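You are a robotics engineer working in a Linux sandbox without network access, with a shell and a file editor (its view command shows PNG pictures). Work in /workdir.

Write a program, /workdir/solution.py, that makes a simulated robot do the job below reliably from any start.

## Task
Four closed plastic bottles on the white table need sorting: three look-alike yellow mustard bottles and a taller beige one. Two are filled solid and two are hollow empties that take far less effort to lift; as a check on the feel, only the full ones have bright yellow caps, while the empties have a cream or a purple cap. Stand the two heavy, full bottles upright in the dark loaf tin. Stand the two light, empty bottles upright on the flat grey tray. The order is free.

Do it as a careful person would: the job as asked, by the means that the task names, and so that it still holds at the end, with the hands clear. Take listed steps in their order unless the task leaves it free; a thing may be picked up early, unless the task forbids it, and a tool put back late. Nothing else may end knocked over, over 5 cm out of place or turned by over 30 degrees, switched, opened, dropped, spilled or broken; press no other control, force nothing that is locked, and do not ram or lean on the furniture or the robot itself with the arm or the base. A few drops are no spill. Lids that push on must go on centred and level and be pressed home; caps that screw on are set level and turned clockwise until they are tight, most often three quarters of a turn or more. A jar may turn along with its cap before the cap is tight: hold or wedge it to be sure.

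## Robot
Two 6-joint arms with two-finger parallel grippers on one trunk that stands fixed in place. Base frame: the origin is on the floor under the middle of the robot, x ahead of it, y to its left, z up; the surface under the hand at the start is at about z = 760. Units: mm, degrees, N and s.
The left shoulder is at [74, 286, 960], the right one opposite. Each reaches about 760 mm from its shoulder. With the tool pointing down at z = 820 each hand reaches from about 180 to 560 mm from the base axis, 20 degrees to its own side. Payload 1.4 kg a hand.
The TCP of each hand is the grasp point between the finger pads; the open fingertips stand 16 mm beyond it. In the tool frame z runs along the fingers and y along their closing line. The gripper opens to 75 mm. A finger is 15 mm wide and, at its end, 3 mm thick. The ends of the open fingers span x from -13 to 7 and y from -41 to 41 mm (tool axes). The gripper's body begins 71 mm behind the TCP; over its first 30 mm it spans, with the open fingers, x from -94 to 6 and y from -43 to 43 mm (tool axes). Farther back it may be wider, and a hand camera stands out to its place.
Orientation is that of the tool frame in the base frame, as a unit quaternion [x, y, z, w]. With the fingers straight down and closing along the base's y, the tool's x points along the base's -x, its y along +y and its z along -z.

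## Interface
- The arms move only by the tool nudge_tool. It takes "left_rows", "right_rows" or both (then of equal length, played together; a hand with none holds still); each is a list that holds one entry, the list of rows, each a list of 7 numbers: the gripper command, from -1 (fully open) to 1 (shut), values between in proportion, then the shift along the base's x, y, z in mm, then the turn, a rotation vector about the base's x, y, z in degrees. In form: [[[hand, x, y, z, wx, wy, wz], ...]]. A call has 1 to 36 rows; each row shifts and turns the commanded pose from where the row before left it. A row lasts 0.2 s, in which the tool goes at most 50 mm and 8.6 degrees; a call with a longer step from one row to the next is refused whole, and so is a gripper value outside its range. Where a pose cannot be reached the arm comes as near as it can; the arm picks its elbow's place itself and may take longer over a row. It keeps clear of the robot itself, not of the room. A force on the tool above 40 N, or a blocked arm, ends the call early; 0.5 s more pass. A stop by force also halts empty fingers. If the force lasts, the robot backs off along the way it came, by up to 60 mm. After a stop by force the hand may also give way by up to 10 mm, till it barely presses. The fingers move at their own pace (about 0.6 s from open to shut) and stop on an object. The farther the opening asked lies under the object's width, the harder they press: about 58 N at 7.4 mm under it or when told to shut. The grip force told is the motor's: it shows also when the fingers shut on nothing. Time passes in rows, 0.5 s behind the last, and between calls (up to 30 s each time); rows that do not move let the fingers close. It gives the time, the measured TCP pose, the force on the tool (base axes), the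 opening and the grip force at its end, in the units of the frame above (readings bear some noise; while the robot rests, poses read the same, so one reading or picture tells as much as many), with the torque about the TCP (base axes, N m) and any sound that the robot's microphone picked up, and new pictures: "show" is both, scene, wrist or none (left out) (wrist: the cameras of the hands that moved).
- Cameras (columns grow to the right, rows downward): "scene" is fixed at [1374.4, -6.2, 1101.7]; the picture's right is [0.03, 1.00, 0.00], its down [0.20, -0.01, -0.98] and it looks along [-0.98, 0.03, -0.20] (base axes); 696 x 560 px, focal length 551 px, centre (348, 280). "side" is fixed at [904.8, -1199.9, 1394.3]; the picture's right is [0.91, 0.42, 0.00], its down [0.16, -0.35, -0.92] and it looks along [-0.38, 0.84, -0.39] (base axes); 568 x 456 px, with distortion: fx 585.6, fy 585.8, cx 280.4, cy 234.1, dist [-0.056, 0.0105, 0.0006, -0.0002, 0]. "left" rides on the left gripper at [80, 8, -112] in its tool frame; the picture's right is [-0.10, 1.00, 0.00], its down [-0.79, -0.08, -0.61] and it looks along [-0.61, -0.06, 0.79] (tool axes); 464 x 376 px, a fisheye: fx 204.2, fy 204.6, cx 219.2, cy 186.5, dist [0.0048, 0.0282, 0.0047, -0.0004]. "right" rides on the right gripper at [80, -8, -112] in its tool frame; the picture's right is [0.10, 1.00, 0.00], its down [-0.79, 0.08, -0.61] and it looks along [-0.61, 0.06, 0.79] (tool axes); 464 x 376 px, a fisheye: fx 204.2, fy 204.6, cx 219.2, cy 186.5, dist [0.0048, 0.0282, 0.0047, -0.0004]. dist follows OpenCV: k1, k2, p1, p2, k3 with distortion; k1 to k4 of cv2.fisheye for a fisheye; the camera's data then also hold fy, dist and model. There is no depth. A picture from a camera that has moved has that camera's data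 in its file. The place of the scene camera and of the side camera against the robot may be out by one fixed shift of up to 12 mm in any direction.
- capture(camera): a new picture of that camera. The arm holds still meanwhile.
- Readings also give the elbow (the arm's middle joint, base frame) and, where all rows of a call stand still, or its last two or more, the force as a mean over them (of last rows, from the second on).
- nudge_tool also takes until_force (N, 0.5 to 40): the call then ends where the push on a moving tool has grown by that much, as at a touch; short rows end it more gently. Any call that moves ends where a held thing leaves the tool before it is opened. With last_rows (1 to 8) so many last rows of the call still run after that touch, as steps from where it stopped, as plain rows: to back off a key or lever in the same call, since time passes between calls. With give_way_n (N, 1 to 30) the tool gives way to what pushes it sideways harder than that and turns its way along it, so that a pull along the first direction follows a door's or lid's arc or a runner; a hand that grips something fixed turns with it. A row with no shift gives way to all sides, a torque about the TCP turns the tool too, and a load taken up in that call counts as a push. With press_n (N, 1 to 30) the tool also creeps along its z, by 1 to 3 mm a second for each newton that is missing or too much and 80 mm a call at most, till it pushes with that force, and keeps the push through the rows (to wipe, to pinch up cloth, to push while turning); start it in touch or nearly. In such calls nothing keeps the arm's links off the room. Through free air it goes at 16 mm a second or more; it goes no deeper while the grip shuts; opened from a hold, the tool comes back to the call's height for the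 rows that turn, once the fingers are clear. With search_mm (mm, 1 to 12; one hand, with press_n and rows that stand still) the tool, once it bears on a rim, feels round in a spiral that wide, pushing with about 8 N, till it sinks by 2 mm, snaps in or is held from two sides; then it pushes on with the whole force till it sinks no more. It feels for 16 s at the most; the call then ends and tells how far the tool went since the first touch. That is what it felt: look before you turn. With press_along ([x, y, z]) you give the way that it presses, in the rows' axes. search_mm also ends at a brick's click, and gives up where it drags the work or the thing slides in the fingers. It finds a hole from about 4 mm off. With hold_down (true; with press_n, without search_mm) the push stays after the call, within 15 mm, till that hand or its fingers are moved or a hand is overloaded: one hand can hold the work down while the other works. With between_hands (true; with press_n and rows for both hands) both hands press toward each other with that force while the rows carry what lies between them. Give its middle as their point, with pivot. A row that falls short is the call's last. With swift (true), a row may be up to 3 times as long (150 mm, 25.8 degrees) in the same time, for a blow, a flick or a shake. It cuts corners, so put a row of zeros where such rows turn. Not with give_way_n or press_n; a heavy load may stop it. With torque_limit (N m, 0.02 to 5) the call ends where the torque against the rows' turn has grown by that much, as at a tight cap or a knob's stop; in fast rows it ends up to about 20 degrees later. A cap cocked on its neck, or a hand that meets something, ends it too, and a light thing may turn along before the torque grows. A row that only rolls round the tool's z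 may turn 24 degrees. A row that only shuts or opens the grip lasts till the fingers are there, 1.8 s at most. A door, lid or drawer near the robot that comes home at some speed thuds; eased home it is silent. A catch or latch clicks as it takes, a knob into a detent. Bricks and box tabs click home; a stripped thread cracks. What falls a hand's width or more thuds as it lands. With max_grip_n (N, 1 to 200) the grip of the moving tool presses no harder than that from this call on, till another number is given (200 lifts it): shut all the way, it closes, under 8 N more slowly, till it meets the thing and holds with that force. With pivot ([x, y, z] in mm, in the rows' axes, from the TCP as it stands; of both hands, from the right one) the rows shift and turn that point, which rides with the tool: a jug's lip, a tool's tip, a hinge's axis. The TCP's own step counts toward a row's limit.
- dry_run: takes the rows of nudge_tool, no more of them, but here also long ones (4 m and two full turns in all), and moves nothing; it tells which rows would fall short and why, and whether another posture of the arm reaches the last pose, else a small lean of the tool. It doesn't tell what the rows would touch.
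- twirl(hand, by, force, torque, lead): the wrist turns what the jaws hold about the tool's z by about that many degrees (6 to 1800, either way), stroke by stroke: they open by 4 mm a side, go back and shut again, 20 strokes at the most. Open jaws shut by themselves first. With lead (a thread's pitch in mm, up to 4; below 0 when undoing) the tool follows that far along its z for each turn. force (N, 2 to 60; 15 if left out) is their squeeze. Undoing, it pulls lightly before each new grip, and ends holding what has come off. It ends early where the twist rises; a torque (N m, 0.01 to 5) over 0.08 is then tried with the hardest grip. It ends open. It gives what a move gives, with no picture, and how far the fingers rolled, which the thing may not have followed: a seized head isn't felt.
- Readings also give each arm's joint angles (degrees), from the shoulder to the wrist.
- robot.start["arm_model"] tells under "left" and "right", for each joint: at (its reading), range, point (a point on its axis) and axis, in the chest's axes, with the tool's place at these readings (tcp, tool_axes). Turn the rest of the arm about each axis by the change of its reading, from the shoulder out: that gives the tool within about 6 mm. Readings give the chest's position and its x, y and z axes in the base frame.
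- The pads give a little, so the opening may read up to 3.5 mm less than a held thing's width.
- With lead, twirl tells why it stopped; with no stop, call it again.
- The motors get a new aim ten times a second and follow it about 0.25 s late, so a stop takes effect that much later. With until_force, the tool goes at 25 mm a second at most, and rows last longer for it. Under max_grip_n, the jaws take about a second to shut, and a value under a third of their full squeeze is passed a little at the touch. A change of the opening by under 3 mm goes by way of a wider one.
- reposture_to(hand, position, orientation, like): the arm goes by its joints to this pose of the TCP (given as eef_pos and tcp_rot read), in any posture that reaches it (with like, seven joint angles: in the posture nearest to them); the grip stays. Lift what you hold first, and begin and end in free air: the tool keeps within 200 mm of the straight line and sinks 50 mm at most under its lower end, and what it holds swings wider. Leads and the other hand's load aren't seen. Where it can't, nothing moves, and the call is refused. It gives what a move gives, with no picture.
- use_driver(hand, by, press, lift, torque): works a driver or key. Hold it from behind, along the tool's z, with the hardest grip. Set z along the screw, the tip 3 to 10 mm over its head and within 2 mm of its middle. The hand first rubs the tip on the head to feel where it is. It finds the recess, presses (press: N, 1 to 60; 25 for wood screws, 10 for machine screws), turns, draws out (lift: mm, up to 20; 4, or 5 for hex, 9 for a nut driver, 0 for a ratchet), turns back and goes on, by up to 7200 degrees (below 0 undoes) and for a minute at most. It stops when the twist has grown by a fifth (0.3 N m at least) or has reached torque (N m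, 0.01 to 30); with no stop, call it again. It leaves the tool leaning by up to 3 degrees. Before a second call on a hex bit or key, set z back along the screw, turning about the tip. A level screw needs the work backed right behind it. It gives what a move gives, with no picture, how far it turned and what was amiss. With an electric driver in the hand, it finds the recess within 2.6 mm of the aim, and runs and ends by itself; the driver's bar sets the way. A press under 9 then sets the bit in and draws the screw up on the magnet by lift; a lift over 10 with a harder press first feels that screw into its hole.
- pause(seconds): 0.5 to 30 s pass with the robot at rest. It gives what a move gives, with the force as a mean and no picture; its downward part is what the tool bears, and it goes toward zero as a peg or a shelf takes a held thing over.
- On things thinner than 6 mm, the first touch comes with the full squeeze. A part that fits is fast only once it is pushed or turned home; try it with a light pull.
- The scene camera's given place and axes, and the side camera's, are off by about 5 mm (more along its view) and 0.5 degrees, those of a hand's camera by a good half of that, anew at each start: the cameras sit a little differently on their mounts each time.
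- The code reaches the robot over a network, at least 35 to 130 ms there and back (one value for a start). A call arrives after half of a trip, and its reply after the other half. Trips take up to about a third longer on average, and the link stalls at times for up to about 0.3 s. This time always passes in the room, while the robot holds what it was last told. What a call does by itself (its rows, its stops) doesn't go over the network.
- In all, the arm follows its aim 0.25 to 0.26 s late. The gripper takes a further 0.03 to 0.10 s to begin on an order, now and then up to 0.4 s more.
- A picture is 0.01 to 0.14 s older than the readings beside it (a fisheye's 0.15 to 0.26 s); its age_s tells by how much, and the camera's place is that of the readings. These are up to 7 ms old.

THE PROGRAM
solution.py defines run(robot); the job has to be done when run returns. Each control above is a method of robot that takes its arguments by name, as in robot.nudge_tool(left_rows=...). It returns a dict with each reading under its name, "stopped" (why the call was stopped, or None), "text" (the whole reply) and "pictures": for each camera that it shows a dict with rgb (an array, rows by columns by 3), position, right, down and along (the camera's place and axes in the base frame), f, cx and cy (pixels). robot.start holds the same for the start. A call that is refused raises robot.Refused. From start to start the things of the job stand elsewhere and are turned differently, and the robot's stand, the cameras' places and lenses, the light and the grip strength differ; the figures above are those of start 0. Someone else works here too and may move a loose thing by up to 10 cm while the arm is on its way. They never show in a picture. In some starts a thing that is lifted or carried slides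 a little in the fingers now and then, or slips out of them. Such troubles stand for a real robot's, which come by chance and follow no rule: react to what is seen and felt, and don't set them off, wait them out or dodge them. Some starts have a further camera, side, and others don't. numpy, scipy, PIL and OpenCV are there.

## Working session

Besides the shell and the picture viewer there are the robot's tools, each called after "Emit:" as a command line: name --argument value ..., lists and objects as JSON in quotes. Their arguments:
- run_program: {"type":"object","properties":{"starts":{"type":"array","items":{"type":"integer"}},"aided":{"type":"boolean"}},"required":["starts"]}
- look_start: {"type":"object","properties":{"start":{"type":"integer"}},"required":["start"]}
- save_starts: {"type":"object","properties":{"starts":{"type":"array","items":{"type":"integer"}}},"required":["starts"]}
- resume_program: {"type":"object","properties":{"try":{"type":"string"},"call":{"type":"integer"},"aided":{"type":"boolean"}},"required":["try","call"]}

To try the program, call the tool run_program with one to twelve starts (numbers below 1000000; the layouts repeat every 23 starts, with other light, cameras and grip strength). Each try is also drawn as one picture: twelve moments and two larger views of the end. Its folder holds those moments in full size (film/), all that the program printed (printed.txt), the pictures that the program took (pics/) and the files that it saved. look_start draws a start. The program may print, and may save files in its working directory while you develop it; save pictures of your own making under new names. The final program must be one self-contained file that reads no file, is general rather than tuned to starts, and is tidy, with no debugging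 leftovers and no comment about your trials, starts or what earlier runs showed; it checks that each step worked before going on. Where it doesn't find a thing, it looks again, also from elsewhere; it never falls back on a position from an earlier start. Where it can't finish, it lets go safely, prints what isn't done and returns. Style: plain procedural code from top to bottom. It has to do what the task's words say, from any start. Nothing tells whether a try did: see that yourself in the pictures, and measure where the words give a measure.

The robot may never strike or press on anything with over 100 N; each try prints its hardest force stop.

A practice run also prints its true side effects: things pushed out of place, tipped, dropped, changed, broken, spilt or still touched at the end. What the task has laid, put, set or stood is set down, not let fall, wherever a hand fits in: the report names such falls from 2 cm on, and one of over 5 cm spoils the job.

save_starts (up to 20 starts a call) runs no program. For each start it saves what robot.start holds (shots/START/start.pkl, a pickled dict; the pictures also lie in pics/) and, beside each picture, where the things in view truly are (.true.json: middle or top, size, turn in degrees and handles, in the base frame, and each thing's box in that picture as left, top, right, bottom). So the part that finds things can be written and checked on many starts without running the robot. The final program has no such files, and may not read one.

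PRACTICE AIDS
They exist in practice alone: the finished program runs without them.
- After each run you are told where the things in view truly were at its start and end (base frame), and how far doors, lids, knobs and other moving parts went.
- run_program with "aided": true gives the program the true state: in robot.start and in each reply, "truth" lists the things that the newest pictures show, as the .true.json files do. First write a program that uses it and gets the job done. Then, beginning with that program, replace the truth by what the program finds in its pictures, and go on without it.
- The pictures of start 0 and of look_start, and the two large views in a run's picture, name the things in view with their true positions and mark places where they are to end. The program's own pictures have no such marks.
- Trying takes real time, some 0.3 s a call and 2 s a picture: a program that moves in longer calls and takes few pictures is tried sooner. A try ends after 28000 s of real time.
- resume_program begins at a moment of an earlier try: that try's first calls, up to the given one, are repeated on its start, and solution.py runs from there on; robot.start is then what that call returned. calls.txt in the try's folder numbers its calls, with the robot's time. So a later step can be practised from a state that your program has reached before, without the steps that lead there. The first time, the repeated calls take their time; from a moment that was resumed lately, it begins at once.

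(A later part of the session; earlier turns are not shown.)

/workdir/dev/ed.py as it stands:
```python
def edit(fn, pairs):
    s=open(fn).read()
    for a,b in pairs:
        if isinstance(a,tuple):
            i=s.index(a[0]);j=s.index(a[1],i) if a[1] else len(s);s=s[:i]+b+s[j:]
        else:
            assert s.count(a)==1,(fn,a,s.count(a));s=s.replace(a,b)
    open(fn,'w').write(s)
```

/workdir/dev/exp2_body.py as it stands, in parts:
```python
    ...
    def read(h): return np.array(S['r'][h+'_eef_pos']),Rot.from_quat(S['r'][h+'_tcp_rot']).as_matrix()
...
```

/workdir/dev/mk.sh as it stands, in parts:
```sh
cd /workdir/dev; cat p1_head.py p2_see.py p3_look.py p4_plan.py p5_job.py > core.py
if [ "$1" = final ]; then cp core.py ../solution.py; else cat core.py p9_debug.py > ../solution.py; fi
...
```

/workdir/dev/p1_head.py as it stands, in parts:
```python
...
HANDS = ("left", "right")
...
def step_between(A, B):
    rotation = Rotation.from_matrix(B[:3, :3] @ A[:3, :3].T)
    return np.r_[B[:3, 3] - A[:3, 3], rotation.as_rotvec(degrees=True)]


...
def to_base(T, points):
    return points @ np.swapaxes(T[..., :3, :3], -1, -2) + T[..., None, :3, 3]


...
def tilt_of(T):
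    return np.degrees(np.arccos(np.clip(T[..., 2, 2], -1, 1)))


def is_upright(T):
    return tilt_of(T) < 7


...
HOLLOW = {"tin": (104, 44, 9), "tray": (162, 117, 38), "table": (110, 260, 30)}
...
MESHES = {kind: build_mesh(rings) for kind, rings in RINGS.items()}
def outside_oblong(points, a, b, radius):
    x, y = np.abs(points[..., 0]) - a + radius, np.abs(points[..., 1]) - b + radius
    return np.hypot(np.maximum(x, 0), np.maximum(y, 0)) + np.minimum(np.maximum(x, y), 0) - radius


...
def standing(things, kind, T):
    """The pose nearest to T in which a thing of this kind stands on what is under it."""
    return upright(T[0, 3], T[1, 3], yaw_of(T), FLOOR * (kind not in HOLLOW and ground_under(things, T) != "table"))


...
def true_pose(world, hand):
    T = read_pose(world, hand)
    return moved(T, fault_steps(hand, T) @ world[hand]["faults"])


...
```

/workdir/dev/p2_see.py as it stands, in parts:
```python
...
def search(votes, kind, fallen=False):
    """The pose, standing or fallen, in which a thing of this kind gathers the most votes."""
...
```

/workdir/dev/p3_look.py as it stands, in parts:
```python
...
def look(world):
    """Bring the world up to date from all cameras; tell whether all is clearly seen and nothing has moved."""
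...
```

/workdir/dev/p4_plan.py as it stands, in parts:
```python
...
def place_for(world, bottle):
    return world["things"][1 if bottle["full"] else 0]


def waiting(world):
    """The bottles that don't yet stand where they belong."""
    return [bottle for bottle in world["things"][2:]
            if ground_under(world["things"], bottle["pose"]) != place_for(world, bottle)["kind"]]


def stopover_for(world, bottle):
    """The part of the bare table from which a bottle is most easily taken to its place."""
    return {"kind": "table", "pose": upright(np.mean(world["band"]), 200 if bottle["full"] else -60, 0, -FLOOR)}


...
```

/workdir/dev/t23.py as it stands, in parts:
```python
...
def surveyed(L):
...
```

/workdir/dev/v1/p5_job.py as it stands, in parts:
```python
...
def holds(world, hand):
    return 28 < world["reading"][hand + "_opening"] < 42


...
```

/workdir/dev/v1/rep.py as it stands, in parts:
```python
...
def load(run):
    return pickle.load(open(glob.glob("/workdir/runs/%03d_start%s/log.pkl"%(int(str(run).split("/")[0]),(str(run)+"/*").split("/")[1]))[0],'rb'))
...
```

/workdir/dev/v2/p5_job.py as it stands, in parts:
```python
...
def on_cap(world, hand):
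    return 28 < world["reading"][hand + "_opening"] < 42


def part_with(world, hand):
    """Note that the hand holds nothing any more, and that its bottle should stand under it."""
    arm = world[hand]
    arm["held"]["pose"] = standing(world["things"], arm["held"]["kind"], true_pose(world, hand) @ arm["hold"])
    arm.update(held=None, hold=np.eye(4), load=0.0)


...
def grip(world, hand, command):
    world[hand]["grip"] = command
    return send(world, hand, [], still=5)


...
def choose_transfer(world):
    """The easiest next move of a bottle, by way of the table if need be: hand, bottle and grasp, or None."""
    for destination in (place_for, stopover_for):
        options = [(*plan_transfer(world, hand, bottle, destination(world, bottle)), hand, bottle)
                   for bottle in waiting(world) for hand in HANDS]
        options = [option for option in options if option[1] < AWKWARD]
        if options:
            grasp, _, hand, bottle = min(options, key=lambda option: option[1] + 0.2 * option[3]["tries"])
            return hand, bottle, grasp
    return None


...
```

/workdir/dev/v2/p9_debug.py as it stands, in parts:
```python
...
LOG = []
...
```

View /workdir/view/a.png

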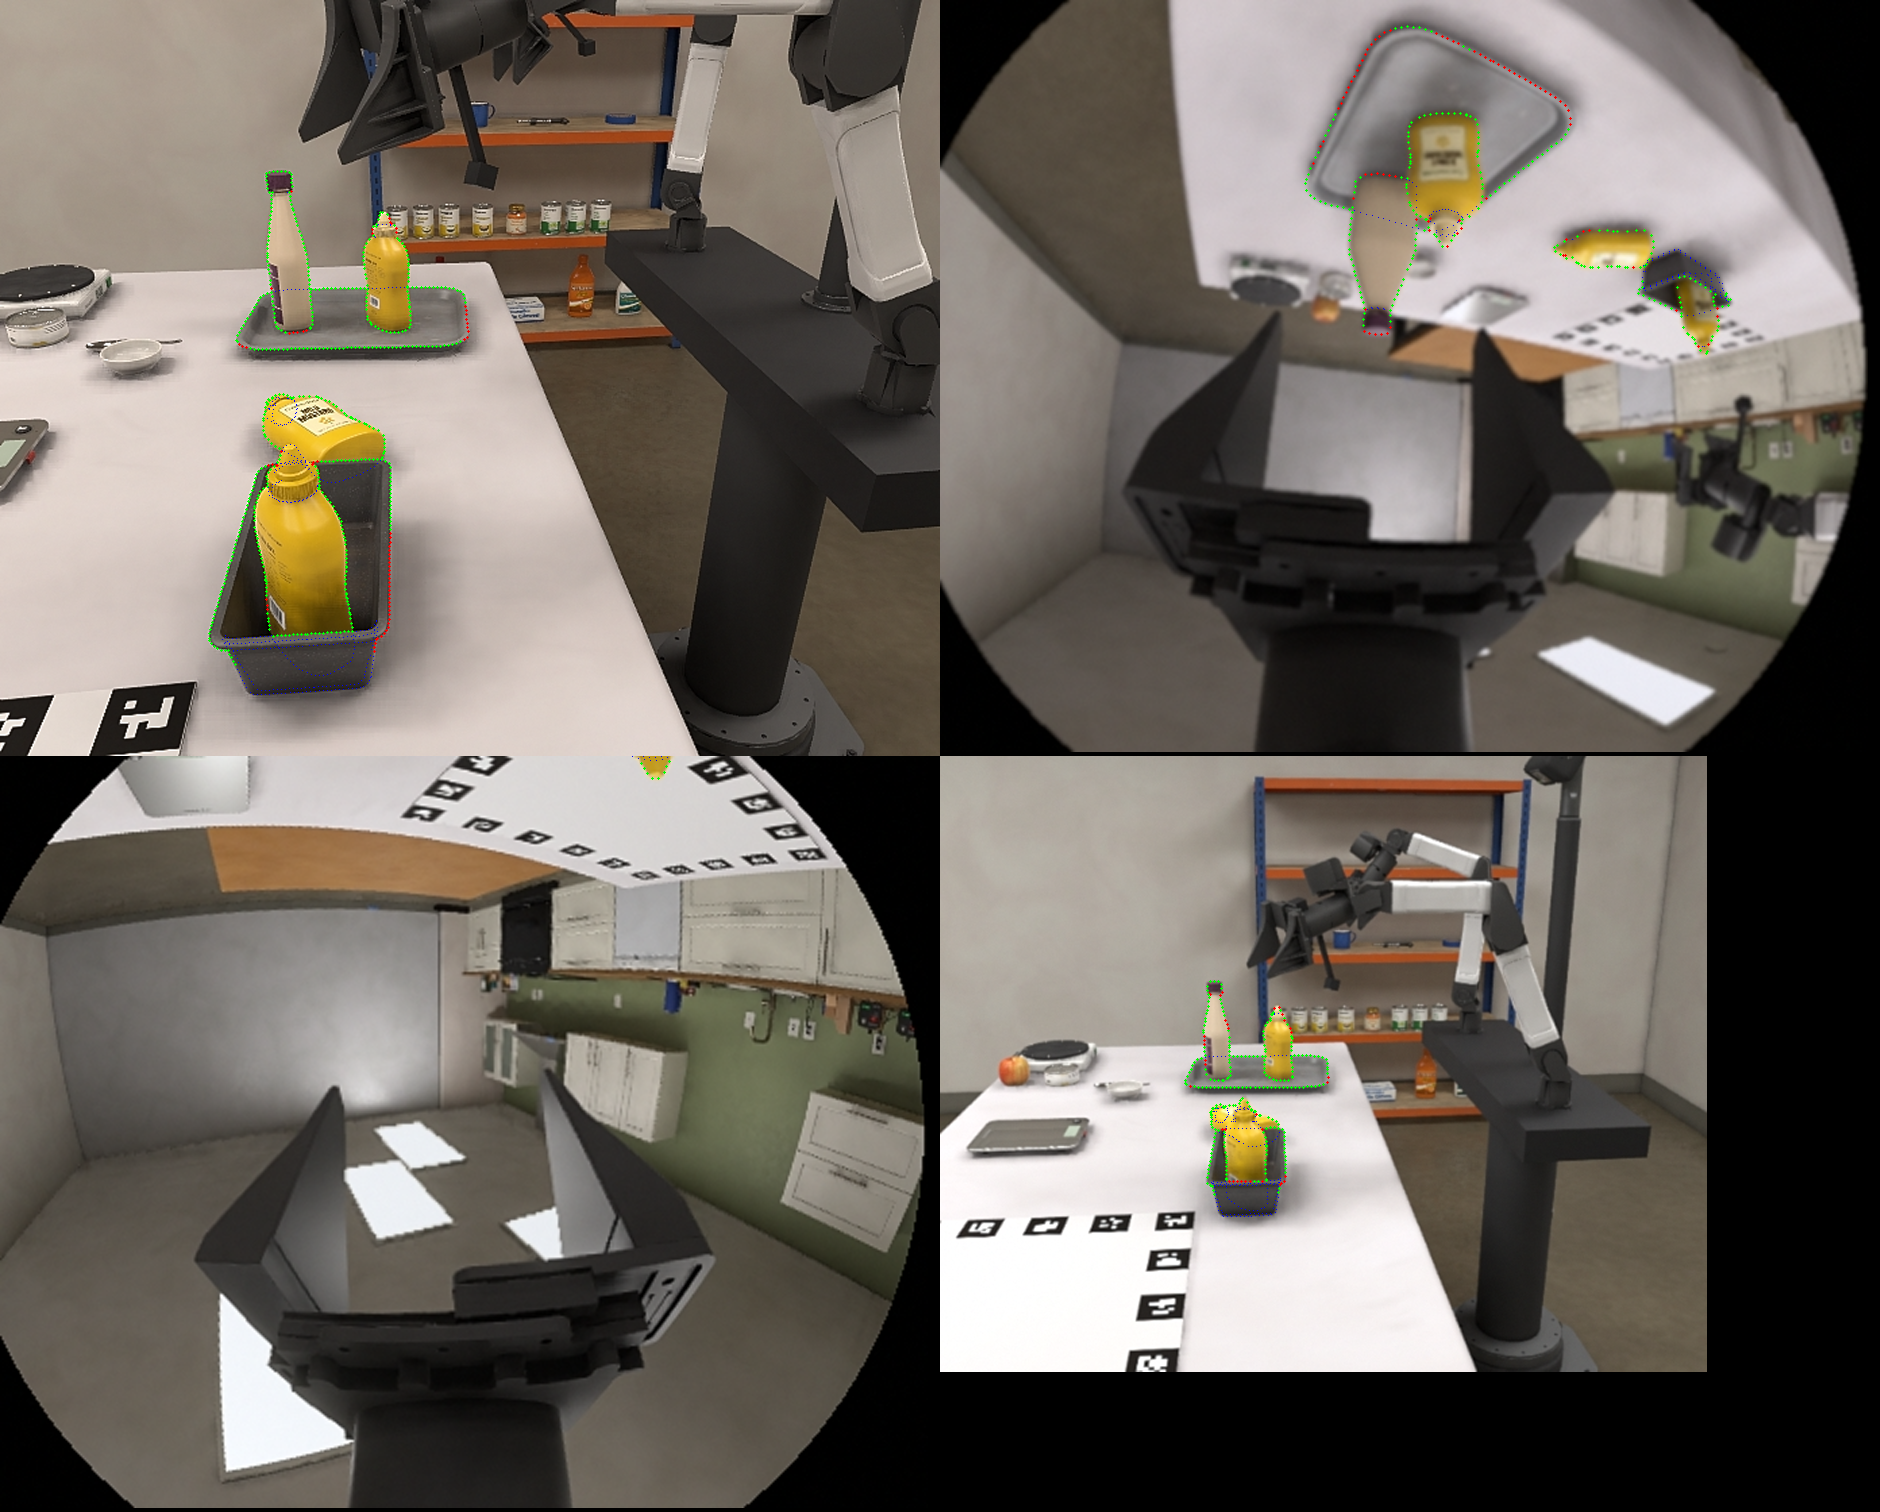

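```bash
cd /workdir/dev && python3 - <<'EOF'
from ed import edit
edit('p4_plan.py',[
(('def waiting(','def stopover_for('),'''def is_placed(world, bottle):
    """Whether the bottle has been set down with all of its foot on the floor of its place."""
    place = place_for(world, bottle)
    foot = to_base(inv(place["pose"]) @ bottle["pose"], MESHES[bottle["kind"]]["points"][1])
    return is_upright(bottle["pose"]) and outside_oblong(foot, *HOLLOW[place["kind"]]).max() < 6 and not bottle["dropped"]


def waiting(world):
    return [bottle for bottle in world["things"][2:] if not is_placed(world, bottle)]


''')])
edit('p5_job.py',[
('for bottle in waiting(world) for hand in HANDS]','for bottle in waiting(world) for hand in HANDS if is_upright(bottle["pose"])]'),
('''            part_with(world, hand)
            return False
''','''            part_with(world, hand, dropped=True)
            return False
'''),
('def part_with(world, hand):','def part_with(world, hand, dropped):'),
('''    arm["held"]["pose"] = standing(world["things"], arm["held"]["kind"], true_pose(world, hand) @ arm["hold"])
''','''    T = standing(world["things"], arm["held"]["kind"], true_pose(world, hand) @ arm["hold"])
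    arm["held"].update(pose=T, dropped=dropped)
'''),
('''        part_with(world, hand)
    grip(''','''        part_with(world, hand, dropped=False)
    grip('''),
])
EOF
sh mk.sh; cat > scan.py <<'EOF'
import sys,re,glob,numpy as np
for d in sorted(sum([glob.glob('/workdir/runs/%03d_start*'%int(a)) for a in sys.argv[1:]],[]),key=lambda d:(d.split('_')[0],int(d.split('start')[1]))):
    try: L=open(d+'/debug.txt').read().split('\n')
    except OSError: continue
    ev=[];n=0;tr=sum('TRIALS' in l for l in L);fn=''
    for l in L:
        m=re.search(r'#(\d+)',l);n=m.group(1) if m else n
        if l.startswith('> '): fn=l.split()[1]
        if 'STOP' in l: ev.append(f"#{n} {fn} STOP {l.split('):')[1][:22]} z{l.split('p[')[1].split(']')[0].split(',')[2]}")
        if 'UNSURE' in l: ev.append(f'#{n} UNSURE')
        if 'RELOCATE' in l: ev.append(f'#{n} RELOC')
        if l.endswith('False') and l.startswith('<'): ev.append(f'#{n} {l[2:]}')
        if 'Traceback' in l: ev.append('CRASH')
        if 'slide [' in l:
            v=np.array(l.split('slide [')[1].split(']')[0].split(),float)
            if np.linalg.norm(v[:3])>3 or np.linalg.norm(v[3:5])>3: ev.append(f'#{n} {fn} slide {v}')
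    print(d.split('/')[-1],'picks',sum(l.startswith('> pick_up') for l in L),'trials',tr,'|','; '.join(ev))
EOF
python3 scan.py 11
```

```text
1188 core.py
011_start9 picks 5 trials 13 | #182 UNSURE; #182 home_in False; #227 home_in slide [ 0.  -3.   0.4 -0.1  0.  -1.2]; #235 home_in slide [-0.8 -2.7  1.2 -0.5 -0.4 -1.3]; #241 home_in slide [-0.2 -3.6  0.4  0.7 -0.1 -1.2]; #249 RELOC; #253 set_down slide [-0.9  8.3 -1.6 -9.7  0.7 -3.5]; #269 RELOC; #289 UNSURE
011_start13 picks 10 trials 50 | #48 home_in STOP  the arm was blocked;  z 1041.4; #48 home_in False; #223 RELOC; #227 home_in False; #244 RELOC; #248 home_in False; #262 RELOC; #266 home_in False; #281 RELOC; #287 RELOC; #291 home_in False; #333 heft STOP  the arm was blocked;  z 1085.1; #379 RELOC; #383 home_in False; #422 RELOC; #448 RELOC
011_start15 picks 4 trials 2 | #42 deliver slide [ 2.1  1.7 -2.8 -1.6  1.2 -0.4]
011_start18 picks 7 trials 14 | #58 home_in slide [-2.9  0.6  2.8 -0.4 -0.9 -0. ]; #82 set_down slide [ 2.2 -0.6 -2.7  0.   0.9 -0.2]; #87 set_down slide [ 3.3 -0.4 -4.1  0.1  1.3 -0.1]; #136 home_in slide [-2.3 -3.4  2.7  1.3 -1.1 -0.2]; #236 home_in slide [ 2.8  2.8 -3.8 -1.1  1.6  0.4]; #281 UNSURE; #281 home_in False; #314 UNSURE; #314 home_in False; #341 UNSURE; #341 home_in False; #387 UNSURE
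011_start20 picks 4 trials 2 | 
011_start21 picks 4 trials 4 | 
011_start22 picks 5 trials 20 | #147 RELOC; #257 lift STOP  the held thing left t z 964.9; #257 lift False; #293 travel STOP  the held thing left t z 1068.3; #293 travel False; #296 RELOC; #300 UNSURE; #305 UNSURE; #312 RELOC; #322 RELOC; #332 RELOC; #332 survey False
011_start32 picks 4 trials 26 | #158 UNSURE; #269 set_down slide [ 1.8  2.1 -5.5 -0.4  1.8  0.4]
```

```bash
cd /workdir/runs && awk '/#209 /{c++} /#262 /{exit} c>=1' 011_start9/debug.txt | cut -c1-250 | sed -E 's/tray\([^ ]* //; s/tall\([^ ]* //; s/clean[^ ]* //; s/objec[^ ]*//'
```

```text
      #209 t286 l g1 n5 d[0. 0. 0. 0. 0. 0.] p[663.2, 344.7, 913.9] F[-1.93, -0.93, 0.96] op 35.7  
> lift  left [523s]
      #210 t288 l g1 n6 d[21.   1.5 47.   0.9 -8.2 -0.5] p[664.3, 345.5, 916.0] F[-7.69, -1.88, -4.75] op 35.7  
      #211 t290 l g1 n5 d[-2.5 -0.9 28.  -0.2  0.4 -0. ] p[662.5, 345.0, 924.4] F[-0.75, -0.28, -7.75] op 35.7  
      #212 t291 l g1 n4 d[-0.3 -0.2 20.8  0.3 -1.9 -0.1] p[664.1, 345.3, 945.6] F[-1.12, -0.57, -7.7] op 35.7  
< lift True
> heft  left [526s]
      #213 t293 l g1 n7 d[ 0.  0. 18.  0.  0.  0.] p[665.4, 345.8, 963.0] F[-1.27, -0.53, -7.16] op 35.7  
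      #214 t295 l g1 n7 d[  0.   0. -18.   0.   0.   0.] p[664.7, 345.8, 955.1] F[6.37, 0.34, -3.07] op 35.7  
< heft 5.12
   judge [0.3, 5.0, 0.0, 5.1] [0.21, 0.63, 0.17] [False, True, False, True]
> deliver  left [530s]
   look #218  tin(420,437,0.0;105,0.0)84/108 mustF(419,487,4.0;102,0.0)94/101 must(711,118,0.0;120,0.0)263/309 mustF(667,345,39.8;164,0.9)248/311
         left 197/262 news [-0.1 -0.4 -0.6  0.   0.2 -0.1] tool [664.9 347.5 964.1 -12.5   0.7  62.2] slide [ 0.5 -2.6  0.6  0.5 -0.1 -0.9]
         TRUTH honey([706,115,840],-63,0) loaf([417,435,795],-76,0) mild([415,487,844],-74,0) musta([663,344,879],-16,1) 
> plan_spot  left tin(420,437,0.0;105,0.0) [536s]
< plan_spot [[ -54.2    0.     4.   145.7    0.  -180. ] 0.41]
> travel  left [ 433.5  383.5 1020.4   73.6    1.5   61.7] [538s]
      #219 t311 l g1 n30 d[-253.9   38.9   36.2   -3.9    3.3   86. ] p[424.3, 381.2, 1017.5] F[4.67, -1.2, -3.91] op 35.8  
< travel True
> home_in  left tin(420,437,0.0;105,0.0) [ -54.2    0.     4.   145.7    0.  -180. ] [92 80 40 12] [566s]
      #220 t312 l g1 n3 d[ 1.9 -1.4  2.8  0.4 -0.6  0.2] p[423.4, 379.6, 1018.7] F[-1.7, 1.87, -5.62] op 35.8  
      #221 t313 l g1 n3 d[ 2.9  0.2  1.6 -0.2 -0.2 -0. ] p[425.3, 379.6, 1022.8] F[-4.45, 2.72, -6.58] op 35.8  
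      #222 t314 l g1 n3 d[ 1.1  0.3 -2.7 -0.1  0.4  0.1] p[426.4, 379.6, 1022.2] F[-5.1, 2.64, -6.21] op 35.8  
      #223 t315 l g1 n3 d[ 0.1  0.2 -2.1 -0.  -0.  -0.2] p[428.9, 379.8, 1021.5] F[2.72, -1.94, -2.0] op 35.8  
   TRIALS 9 {-1: 632, 8: 638} 
   look #227  tin(421,437,0.0;104,0.0)82/105 mustF(419,487,4.0;103,0.0)73/98 must(711,117,0.0;120,0.0)183/204 mustF(440,385,98.1;-109,1.6)160/200
         left 110/178 news [-1.5  0.8  0.7 -0.   0.2 -0. ] tool [ 434.6  384.3 1022.7   73.6    0.9   61.9] slide [ 0.  -3.   0.4 -0.1  0.  -1.2]
         TRUTH honey([706,115,840],-63,0) loaf([417,435,795],-76,0) mild([415,487,844],-74,0) musta([433,385,939],71,2) 
      #228 t328 l g1 n4 d[ -0.5  -1.3 -14.    0.3   1.8  -0.7] p[428.1, 378.5, 1011.8] F[-0.71, 1.33, -2.66] op 35.8  
      #229 t330 l g1 n3 d[ 0.2 -0.  -4.1 -0.   0.3 -0.4] p[427.6, 378.9, 1002.7] F[-0.47, 0.1, -4.11] op 35.8  
      #230 t331 l g1 n3 d[ 0.5 -0.4  5.1 -0.2 -0.7  0.2] p[427.2, 378.7, 1003.0] F[-1.99, 1.72, -7.18] op 35.8  
      #231 t332 l g1 n3 d[ 0.9 -0.2  4.8 -0.2 -0.7  0.2] p[429.7, 379.3, 1008.7] F[0.83, -0.39, -5.22] op 35.8  
   TRIALS 9 {-1: 614, 8: 613} 
   look #235  tin(422,437,0.0;104,0.0)88/116 mustF(419,487,4.0;103,0.0)70/103 must(711,117,0.0;120,0.0)185/204 mustF(438,387,84.6;-109,0.9)157/205
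         left 112/193 news [-0.7  0.9 -0.4 -0.1  0.2 -0. ] tool [ 434.7  384.7 1009.3   72.5    2.6   61.6] slide [-0.8 -2.7  1.2 -0.5 -0.4 -1.3]
         TRUTH honey([706,115,840],-63,0) loaf([417,435,795],-76,0) mild([415,487,844],-74,0) musta([433,385,925],72,2) 
      #236 t343 l g1 n7 d[  1.   -2.3 -40.9  -0.2   1.   -0.7] p[428.4, 378.1, 978.5] F[-0.16, -0.42, -1.79] op 36.1  
      #237 t344 l g1 n4 d[  1.2  -0.9 -10.5  -0.1   1.2  -0.7] p[430.2, 377.3, 968.5] F[-0.12, -0.98, -1.75] op 36.1  
   TRIALS 14 {-1: 603, 3: 610, 8: 608} 
   look #241  tin(421,437,0.0;104,0.0)109/138 mustF(419,487,4.0;103,0.0)75/120 must(711,117,0.0;121,0.0)186/205 mustF(440,384,44.2;-110,1.7)114/168
         left 119/207 news [-0.4  0.2 -0.1  0.  -0.1 -0. ] tool [435.1 383.1 969.   71.7   3.2  61.5] slide [-0.2 -3.6  0.4  0.7 -0.1 -1.2]
         TRUTH honey([706,115,840],-63,0) loaf([417,435,795],-76,0) mild([415,487,844],-74,0) musta([433,384,885],72,2) 
      #242 t357 l g1 n5 d[  0.2  -0.9 -28.3   0.3   1.9  -0. ] p[430.2, 376.6, 940.2] F[0.16, -0.7, -1.92] op 36.0  
   TRIALS 2 {-1: 617, 5: 610} 
   look #246  tin(421,437,0.0;104,0.0)123/156 mustF(419,487,4.0;104,0.0)102/139 must(711,117,0.0;121,0.0)185/205 mustF(434,385,15.3;-110,0.5)100/150
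         left 150/237 news [-0.2 -1.  -0.   0.1  0.1  0. ] tool [435.  381.6 940.6  71.3   4.8  61.1] slide [-0.1  1.3  0.9 -0.6 -0.3  0.2]
         TRUTH honey([706,115,840],-63,0) loaf([417,435,795],-76,0) mild([415,487,844],-74,0) musta([430,384,857],72,2) 
< home_in True
> set_down  left [707s]
      #247 t360 l g1 n5 d[  0.2  -0.1 -11.2   0.    0.   -0. ] p[430.4, 375.8, 930.3] F[-1.64, 1.16, -2.8] op 35.9  
      #248 t362 l g1 n6 d[ -5.8  -5.7 -18.5  -2.9   2.8  -0.5] p[431.1, 375.0, 928.1] F[-1.14, 1.08, 2.44] op 35.9  
      #249 t363 l g1 n5 d[ 0.  0. -3.  0.  0.  0.] p[432.3, 375.3, 928.0] F[0.96, -0.6, 4.48] op 35.9  
   TRIALS 2 {-1: 638, 5: 650} RELOCATE
   look #253  tin(421,437,0.0;104,0.0)130/156 mustF(420,487,4.0;104,0.0)104/141 must(711,117,0.0;121,0.0)183/205 mustF(429,385,5.7;-99,1.9)102/141
         left 164/235 news [ 0.2 -0.3  0.3  0.2 -0.   0.2] tool [437.3 380.1 928.7  71.7   4.7  61.3] slide [-0.9  8.3 -1.6 -9.7  0.7 -3.5]
         TRUTH honey([706,115,840],-63,0) loaf([417,435,795],-75,0) mild([415,487,844],-74,0) musta([430,384,845],73,3) 
< set_down True
> let_go  left [720s]
      #254 t368 l g-1 n5 d[0. 0. 0. 0. 0. 0.] p[431.7, 374.8, 922.2] F[0.18, 0.09, 1.43] op 74.7  
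      #255 t370 l g-1 n10 d[ 0.4  0.4 70.2 -0.  -0.   0. ] p[428.6, 375.4, 984.8] F[-0.56, 0.89, -2.59] op 74.7  
      #256 t371 l g-1 n3 d[ 3.5 -0.2  7.6 -0.3 -1.2  0.2] p[431.8, 375.4, 991.2] F[-0.56, 1.01, -2.63] op 74.7  
   TRIALS 6 {-1: 635, 3: 641} 
   look #260  tin(421,436,0.0;104,0.0)111/142 mustF(419,487,4.0;104,0.0)87/138 must(711,117,0.0;121,0.0)185/205 mustF(430,386,4.0;-103,0.0)105/130
         left 107/167 news [ 0.1 -0.5 -0.1  0.  -0.2 -0. ] tool [436.6 379.3 991.6  71.6   5.3  61. ] 
         TRUTH honey([706,115,840],-63,0) loaf([417,435,795],-75,0) mild([415,487,844],-74,0) musta([426,386,844],74,0) 
> choose_transfer  [736s]
< choose_transfer [left must(711,117,0.0;121,0.0) [   2.     2.4  162.7 -130.6    0.    73.7]]
> pick_up  left must(711,117,0.0;121,0.0) [   2.     2.4  162.7 -130.6    0.    73.7] [738s]
> travel  left [707.8 117.8 987.7 -10.1   0.   73.7] [738s]
      #261 t384 l g-1 n18 d[ 275.5 -259.3  -10.7    1.3  -10.8  -81.4] p[706.5, 113.8, 992.6] F[-8.8, 2.05, -1.03] op 74.7  
< travel True
> heft  left [744s]
```

```bash
cd /workdir/dev && cat > t29.py <<'EOF'
exec(open('t23.py').read().split("def one(r)")[0])
if os.environ.get('PATCH'): exec(open(os.environ['PATCH']).read())
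def truths(L,n,k):
    return {t['name']:t for e in L[1][n-k:n] for t in e[2].get('truth',[]) if 'centre' in t}
def one(r):
    L=load(r);start,LOG,ST=L;w,ok,sh=surveyed(L);out=[];last=ST[0][0]
    for S in ST[1:]:
        n=S[0]
        if len(S[2])>4: break
        for i in range(last,n):
            name,k,rep=LOG[i]
            if name=='capture': w['robot'].pics.update(rep['pictures']);continue
            for h in HANDS:
                if h+'_rows' not in k: continue
                g=k[h+'_rows'][0][0][0]
                if g<0 and w[h]['held']: part_with(w,h,False)
                w['reading']=rep
                if w[h]['held'] and not on_cap(w,h): part_with(w,h,True)
                if g>0 and not w[h]['held'] and on_cap(w,h):
                    T=true_pose(w,h);b=min(w['things'][2:],key=lambda b:norm(b['pose'][:2,3]-T[:2,3]));w[h].update(held=b,hold=inv(T)@b['pose'])
        last=n;holds={h:w[h]['hold'] for h in HANDS};t0=time.time();ok=look(w);dt=time.time()-t0
        tr=truths(L,n,len(S[2]))
        for h in HANDS:
            b=w[h]['held']
            if b:
                c=to_base(b['pose'],np.array([[0,0,80 if b['kind']=='mustard' else 121.]]))[0]
                t=min([t for nm,t in tr.items() if nm.endswith('bottle')],key=lambda t:norm(c-t['centre']))
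                pl=place_for(w,b);tp=tr.get('loaf tin' if b['full'] else 'object tray')
                near=tp and norm(c[:2]-pl['pose'][:2,3])<130
                e=(c-t['centre'])-np.r_[pl['pose'][:2,3]-tp['centre'][:2],0] if near else np.full(3,np.nan)
                out.append((r,n,b['kind'],b['full'],e,float(tilt_of(b['pose'])),t['tilt'],step_between(holds[h],w[h]['hold']),ok,dt))
        if not any(w[h]['held'] for h in HANDS): out.append((r,n,None,None,np.full(3,np.nan),0,0,np.zeros(6),ok,dt))
    return out
if __name__=='__main__':
    from multiprocessing import Pool
    A=sum(Pool(2).map(one,sys.argv[1:],1),[]);pickle.dump(A,open('t29.pkl','wb'))
    for a in A:
        if norm(a[4])>4 or abs(a[5]-a[6])>1.6 or norm(a[7][:3])>3 or not a[8]: print(*a[:5],'%.1f'%a[5],*a[6:9],'%.0fs'%a[9])
    for full in (True,False):
        E=np.array([a[4] for a in A if a[3]==full]);print(full,'mean',np.nanmean(E,0),'sd',np.nanstd(E,0),'max',np.nanmax(abs(E),0))
    print('looks',len(A),'slow',sum(a[9]>3 for a in A),'mean time',np.mean([a[9] for a in A]))
EOF
time python3 t29.py 11/9 11/13 11/18 11/32
```

```text
11/9 235 mustard True [-2.2  0.4 -0.5] 1.4 2 [-0.8 -3.1  1.5 -0.2 -0.6 -1.3] True 1s
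11/9 241 mustard True [-0.7 -0.5 -0.9] 2.0 2 [-0.5 -3.4  0.5  0.6 -0.2 -1.2] True 1s
11/9 246 mustard True [-0.1 -2.1 -1.9] 0.3 2 [-0.1  1.2  1.1 -0.5 -0.3  0.2] True 1s
11/9 253 mustard True [-0.  -2.5 -1.7] 1.6 3 [ 0.1  4.9  0.6 -1.  -0.2  1.5] True 1s
11/18 58 tall False [ 0.   1.2 -0.1] 1.1 1 [-3.1  0.7  3.  -0.5 -0.9 -0.1] True 1s
11/18 82 tall False [1.5 2.6 1.1] 0.9 0 [ 1.9 -0.5 -2.4  0.1  0.8 -0.1] True 1s
11/18 87 tall False [0.6 0.9 1.9] 0.7 0 [ 3.  -0.2 -3.8 -0.   1.2 -0.1] True 2s
11/18 236 mustard True [-1.6 -1.4  0.3] 1.7 2 [ 3.   2.9 -4.2 -1.1  1.7  0.4] True 1s
True mean [-0.9 -0.3 -0.4] sd [0.7 0.8 0.8] max [2.2 2.5 1.9]
False mean [-0.2  0.7 -0.7] sd [1.  1.1 1. ] max [1.9 3.  2.9]
looks 201 slow 5 mean time 1.517867783408853
real	3m22.144s
user	6m14.899s
sys	0m6.297s
```

```bash
cd /workdir/dev && python3 rep.py 11/9 218:left 227:left 241:left,scene
```

```text
(no output)
```

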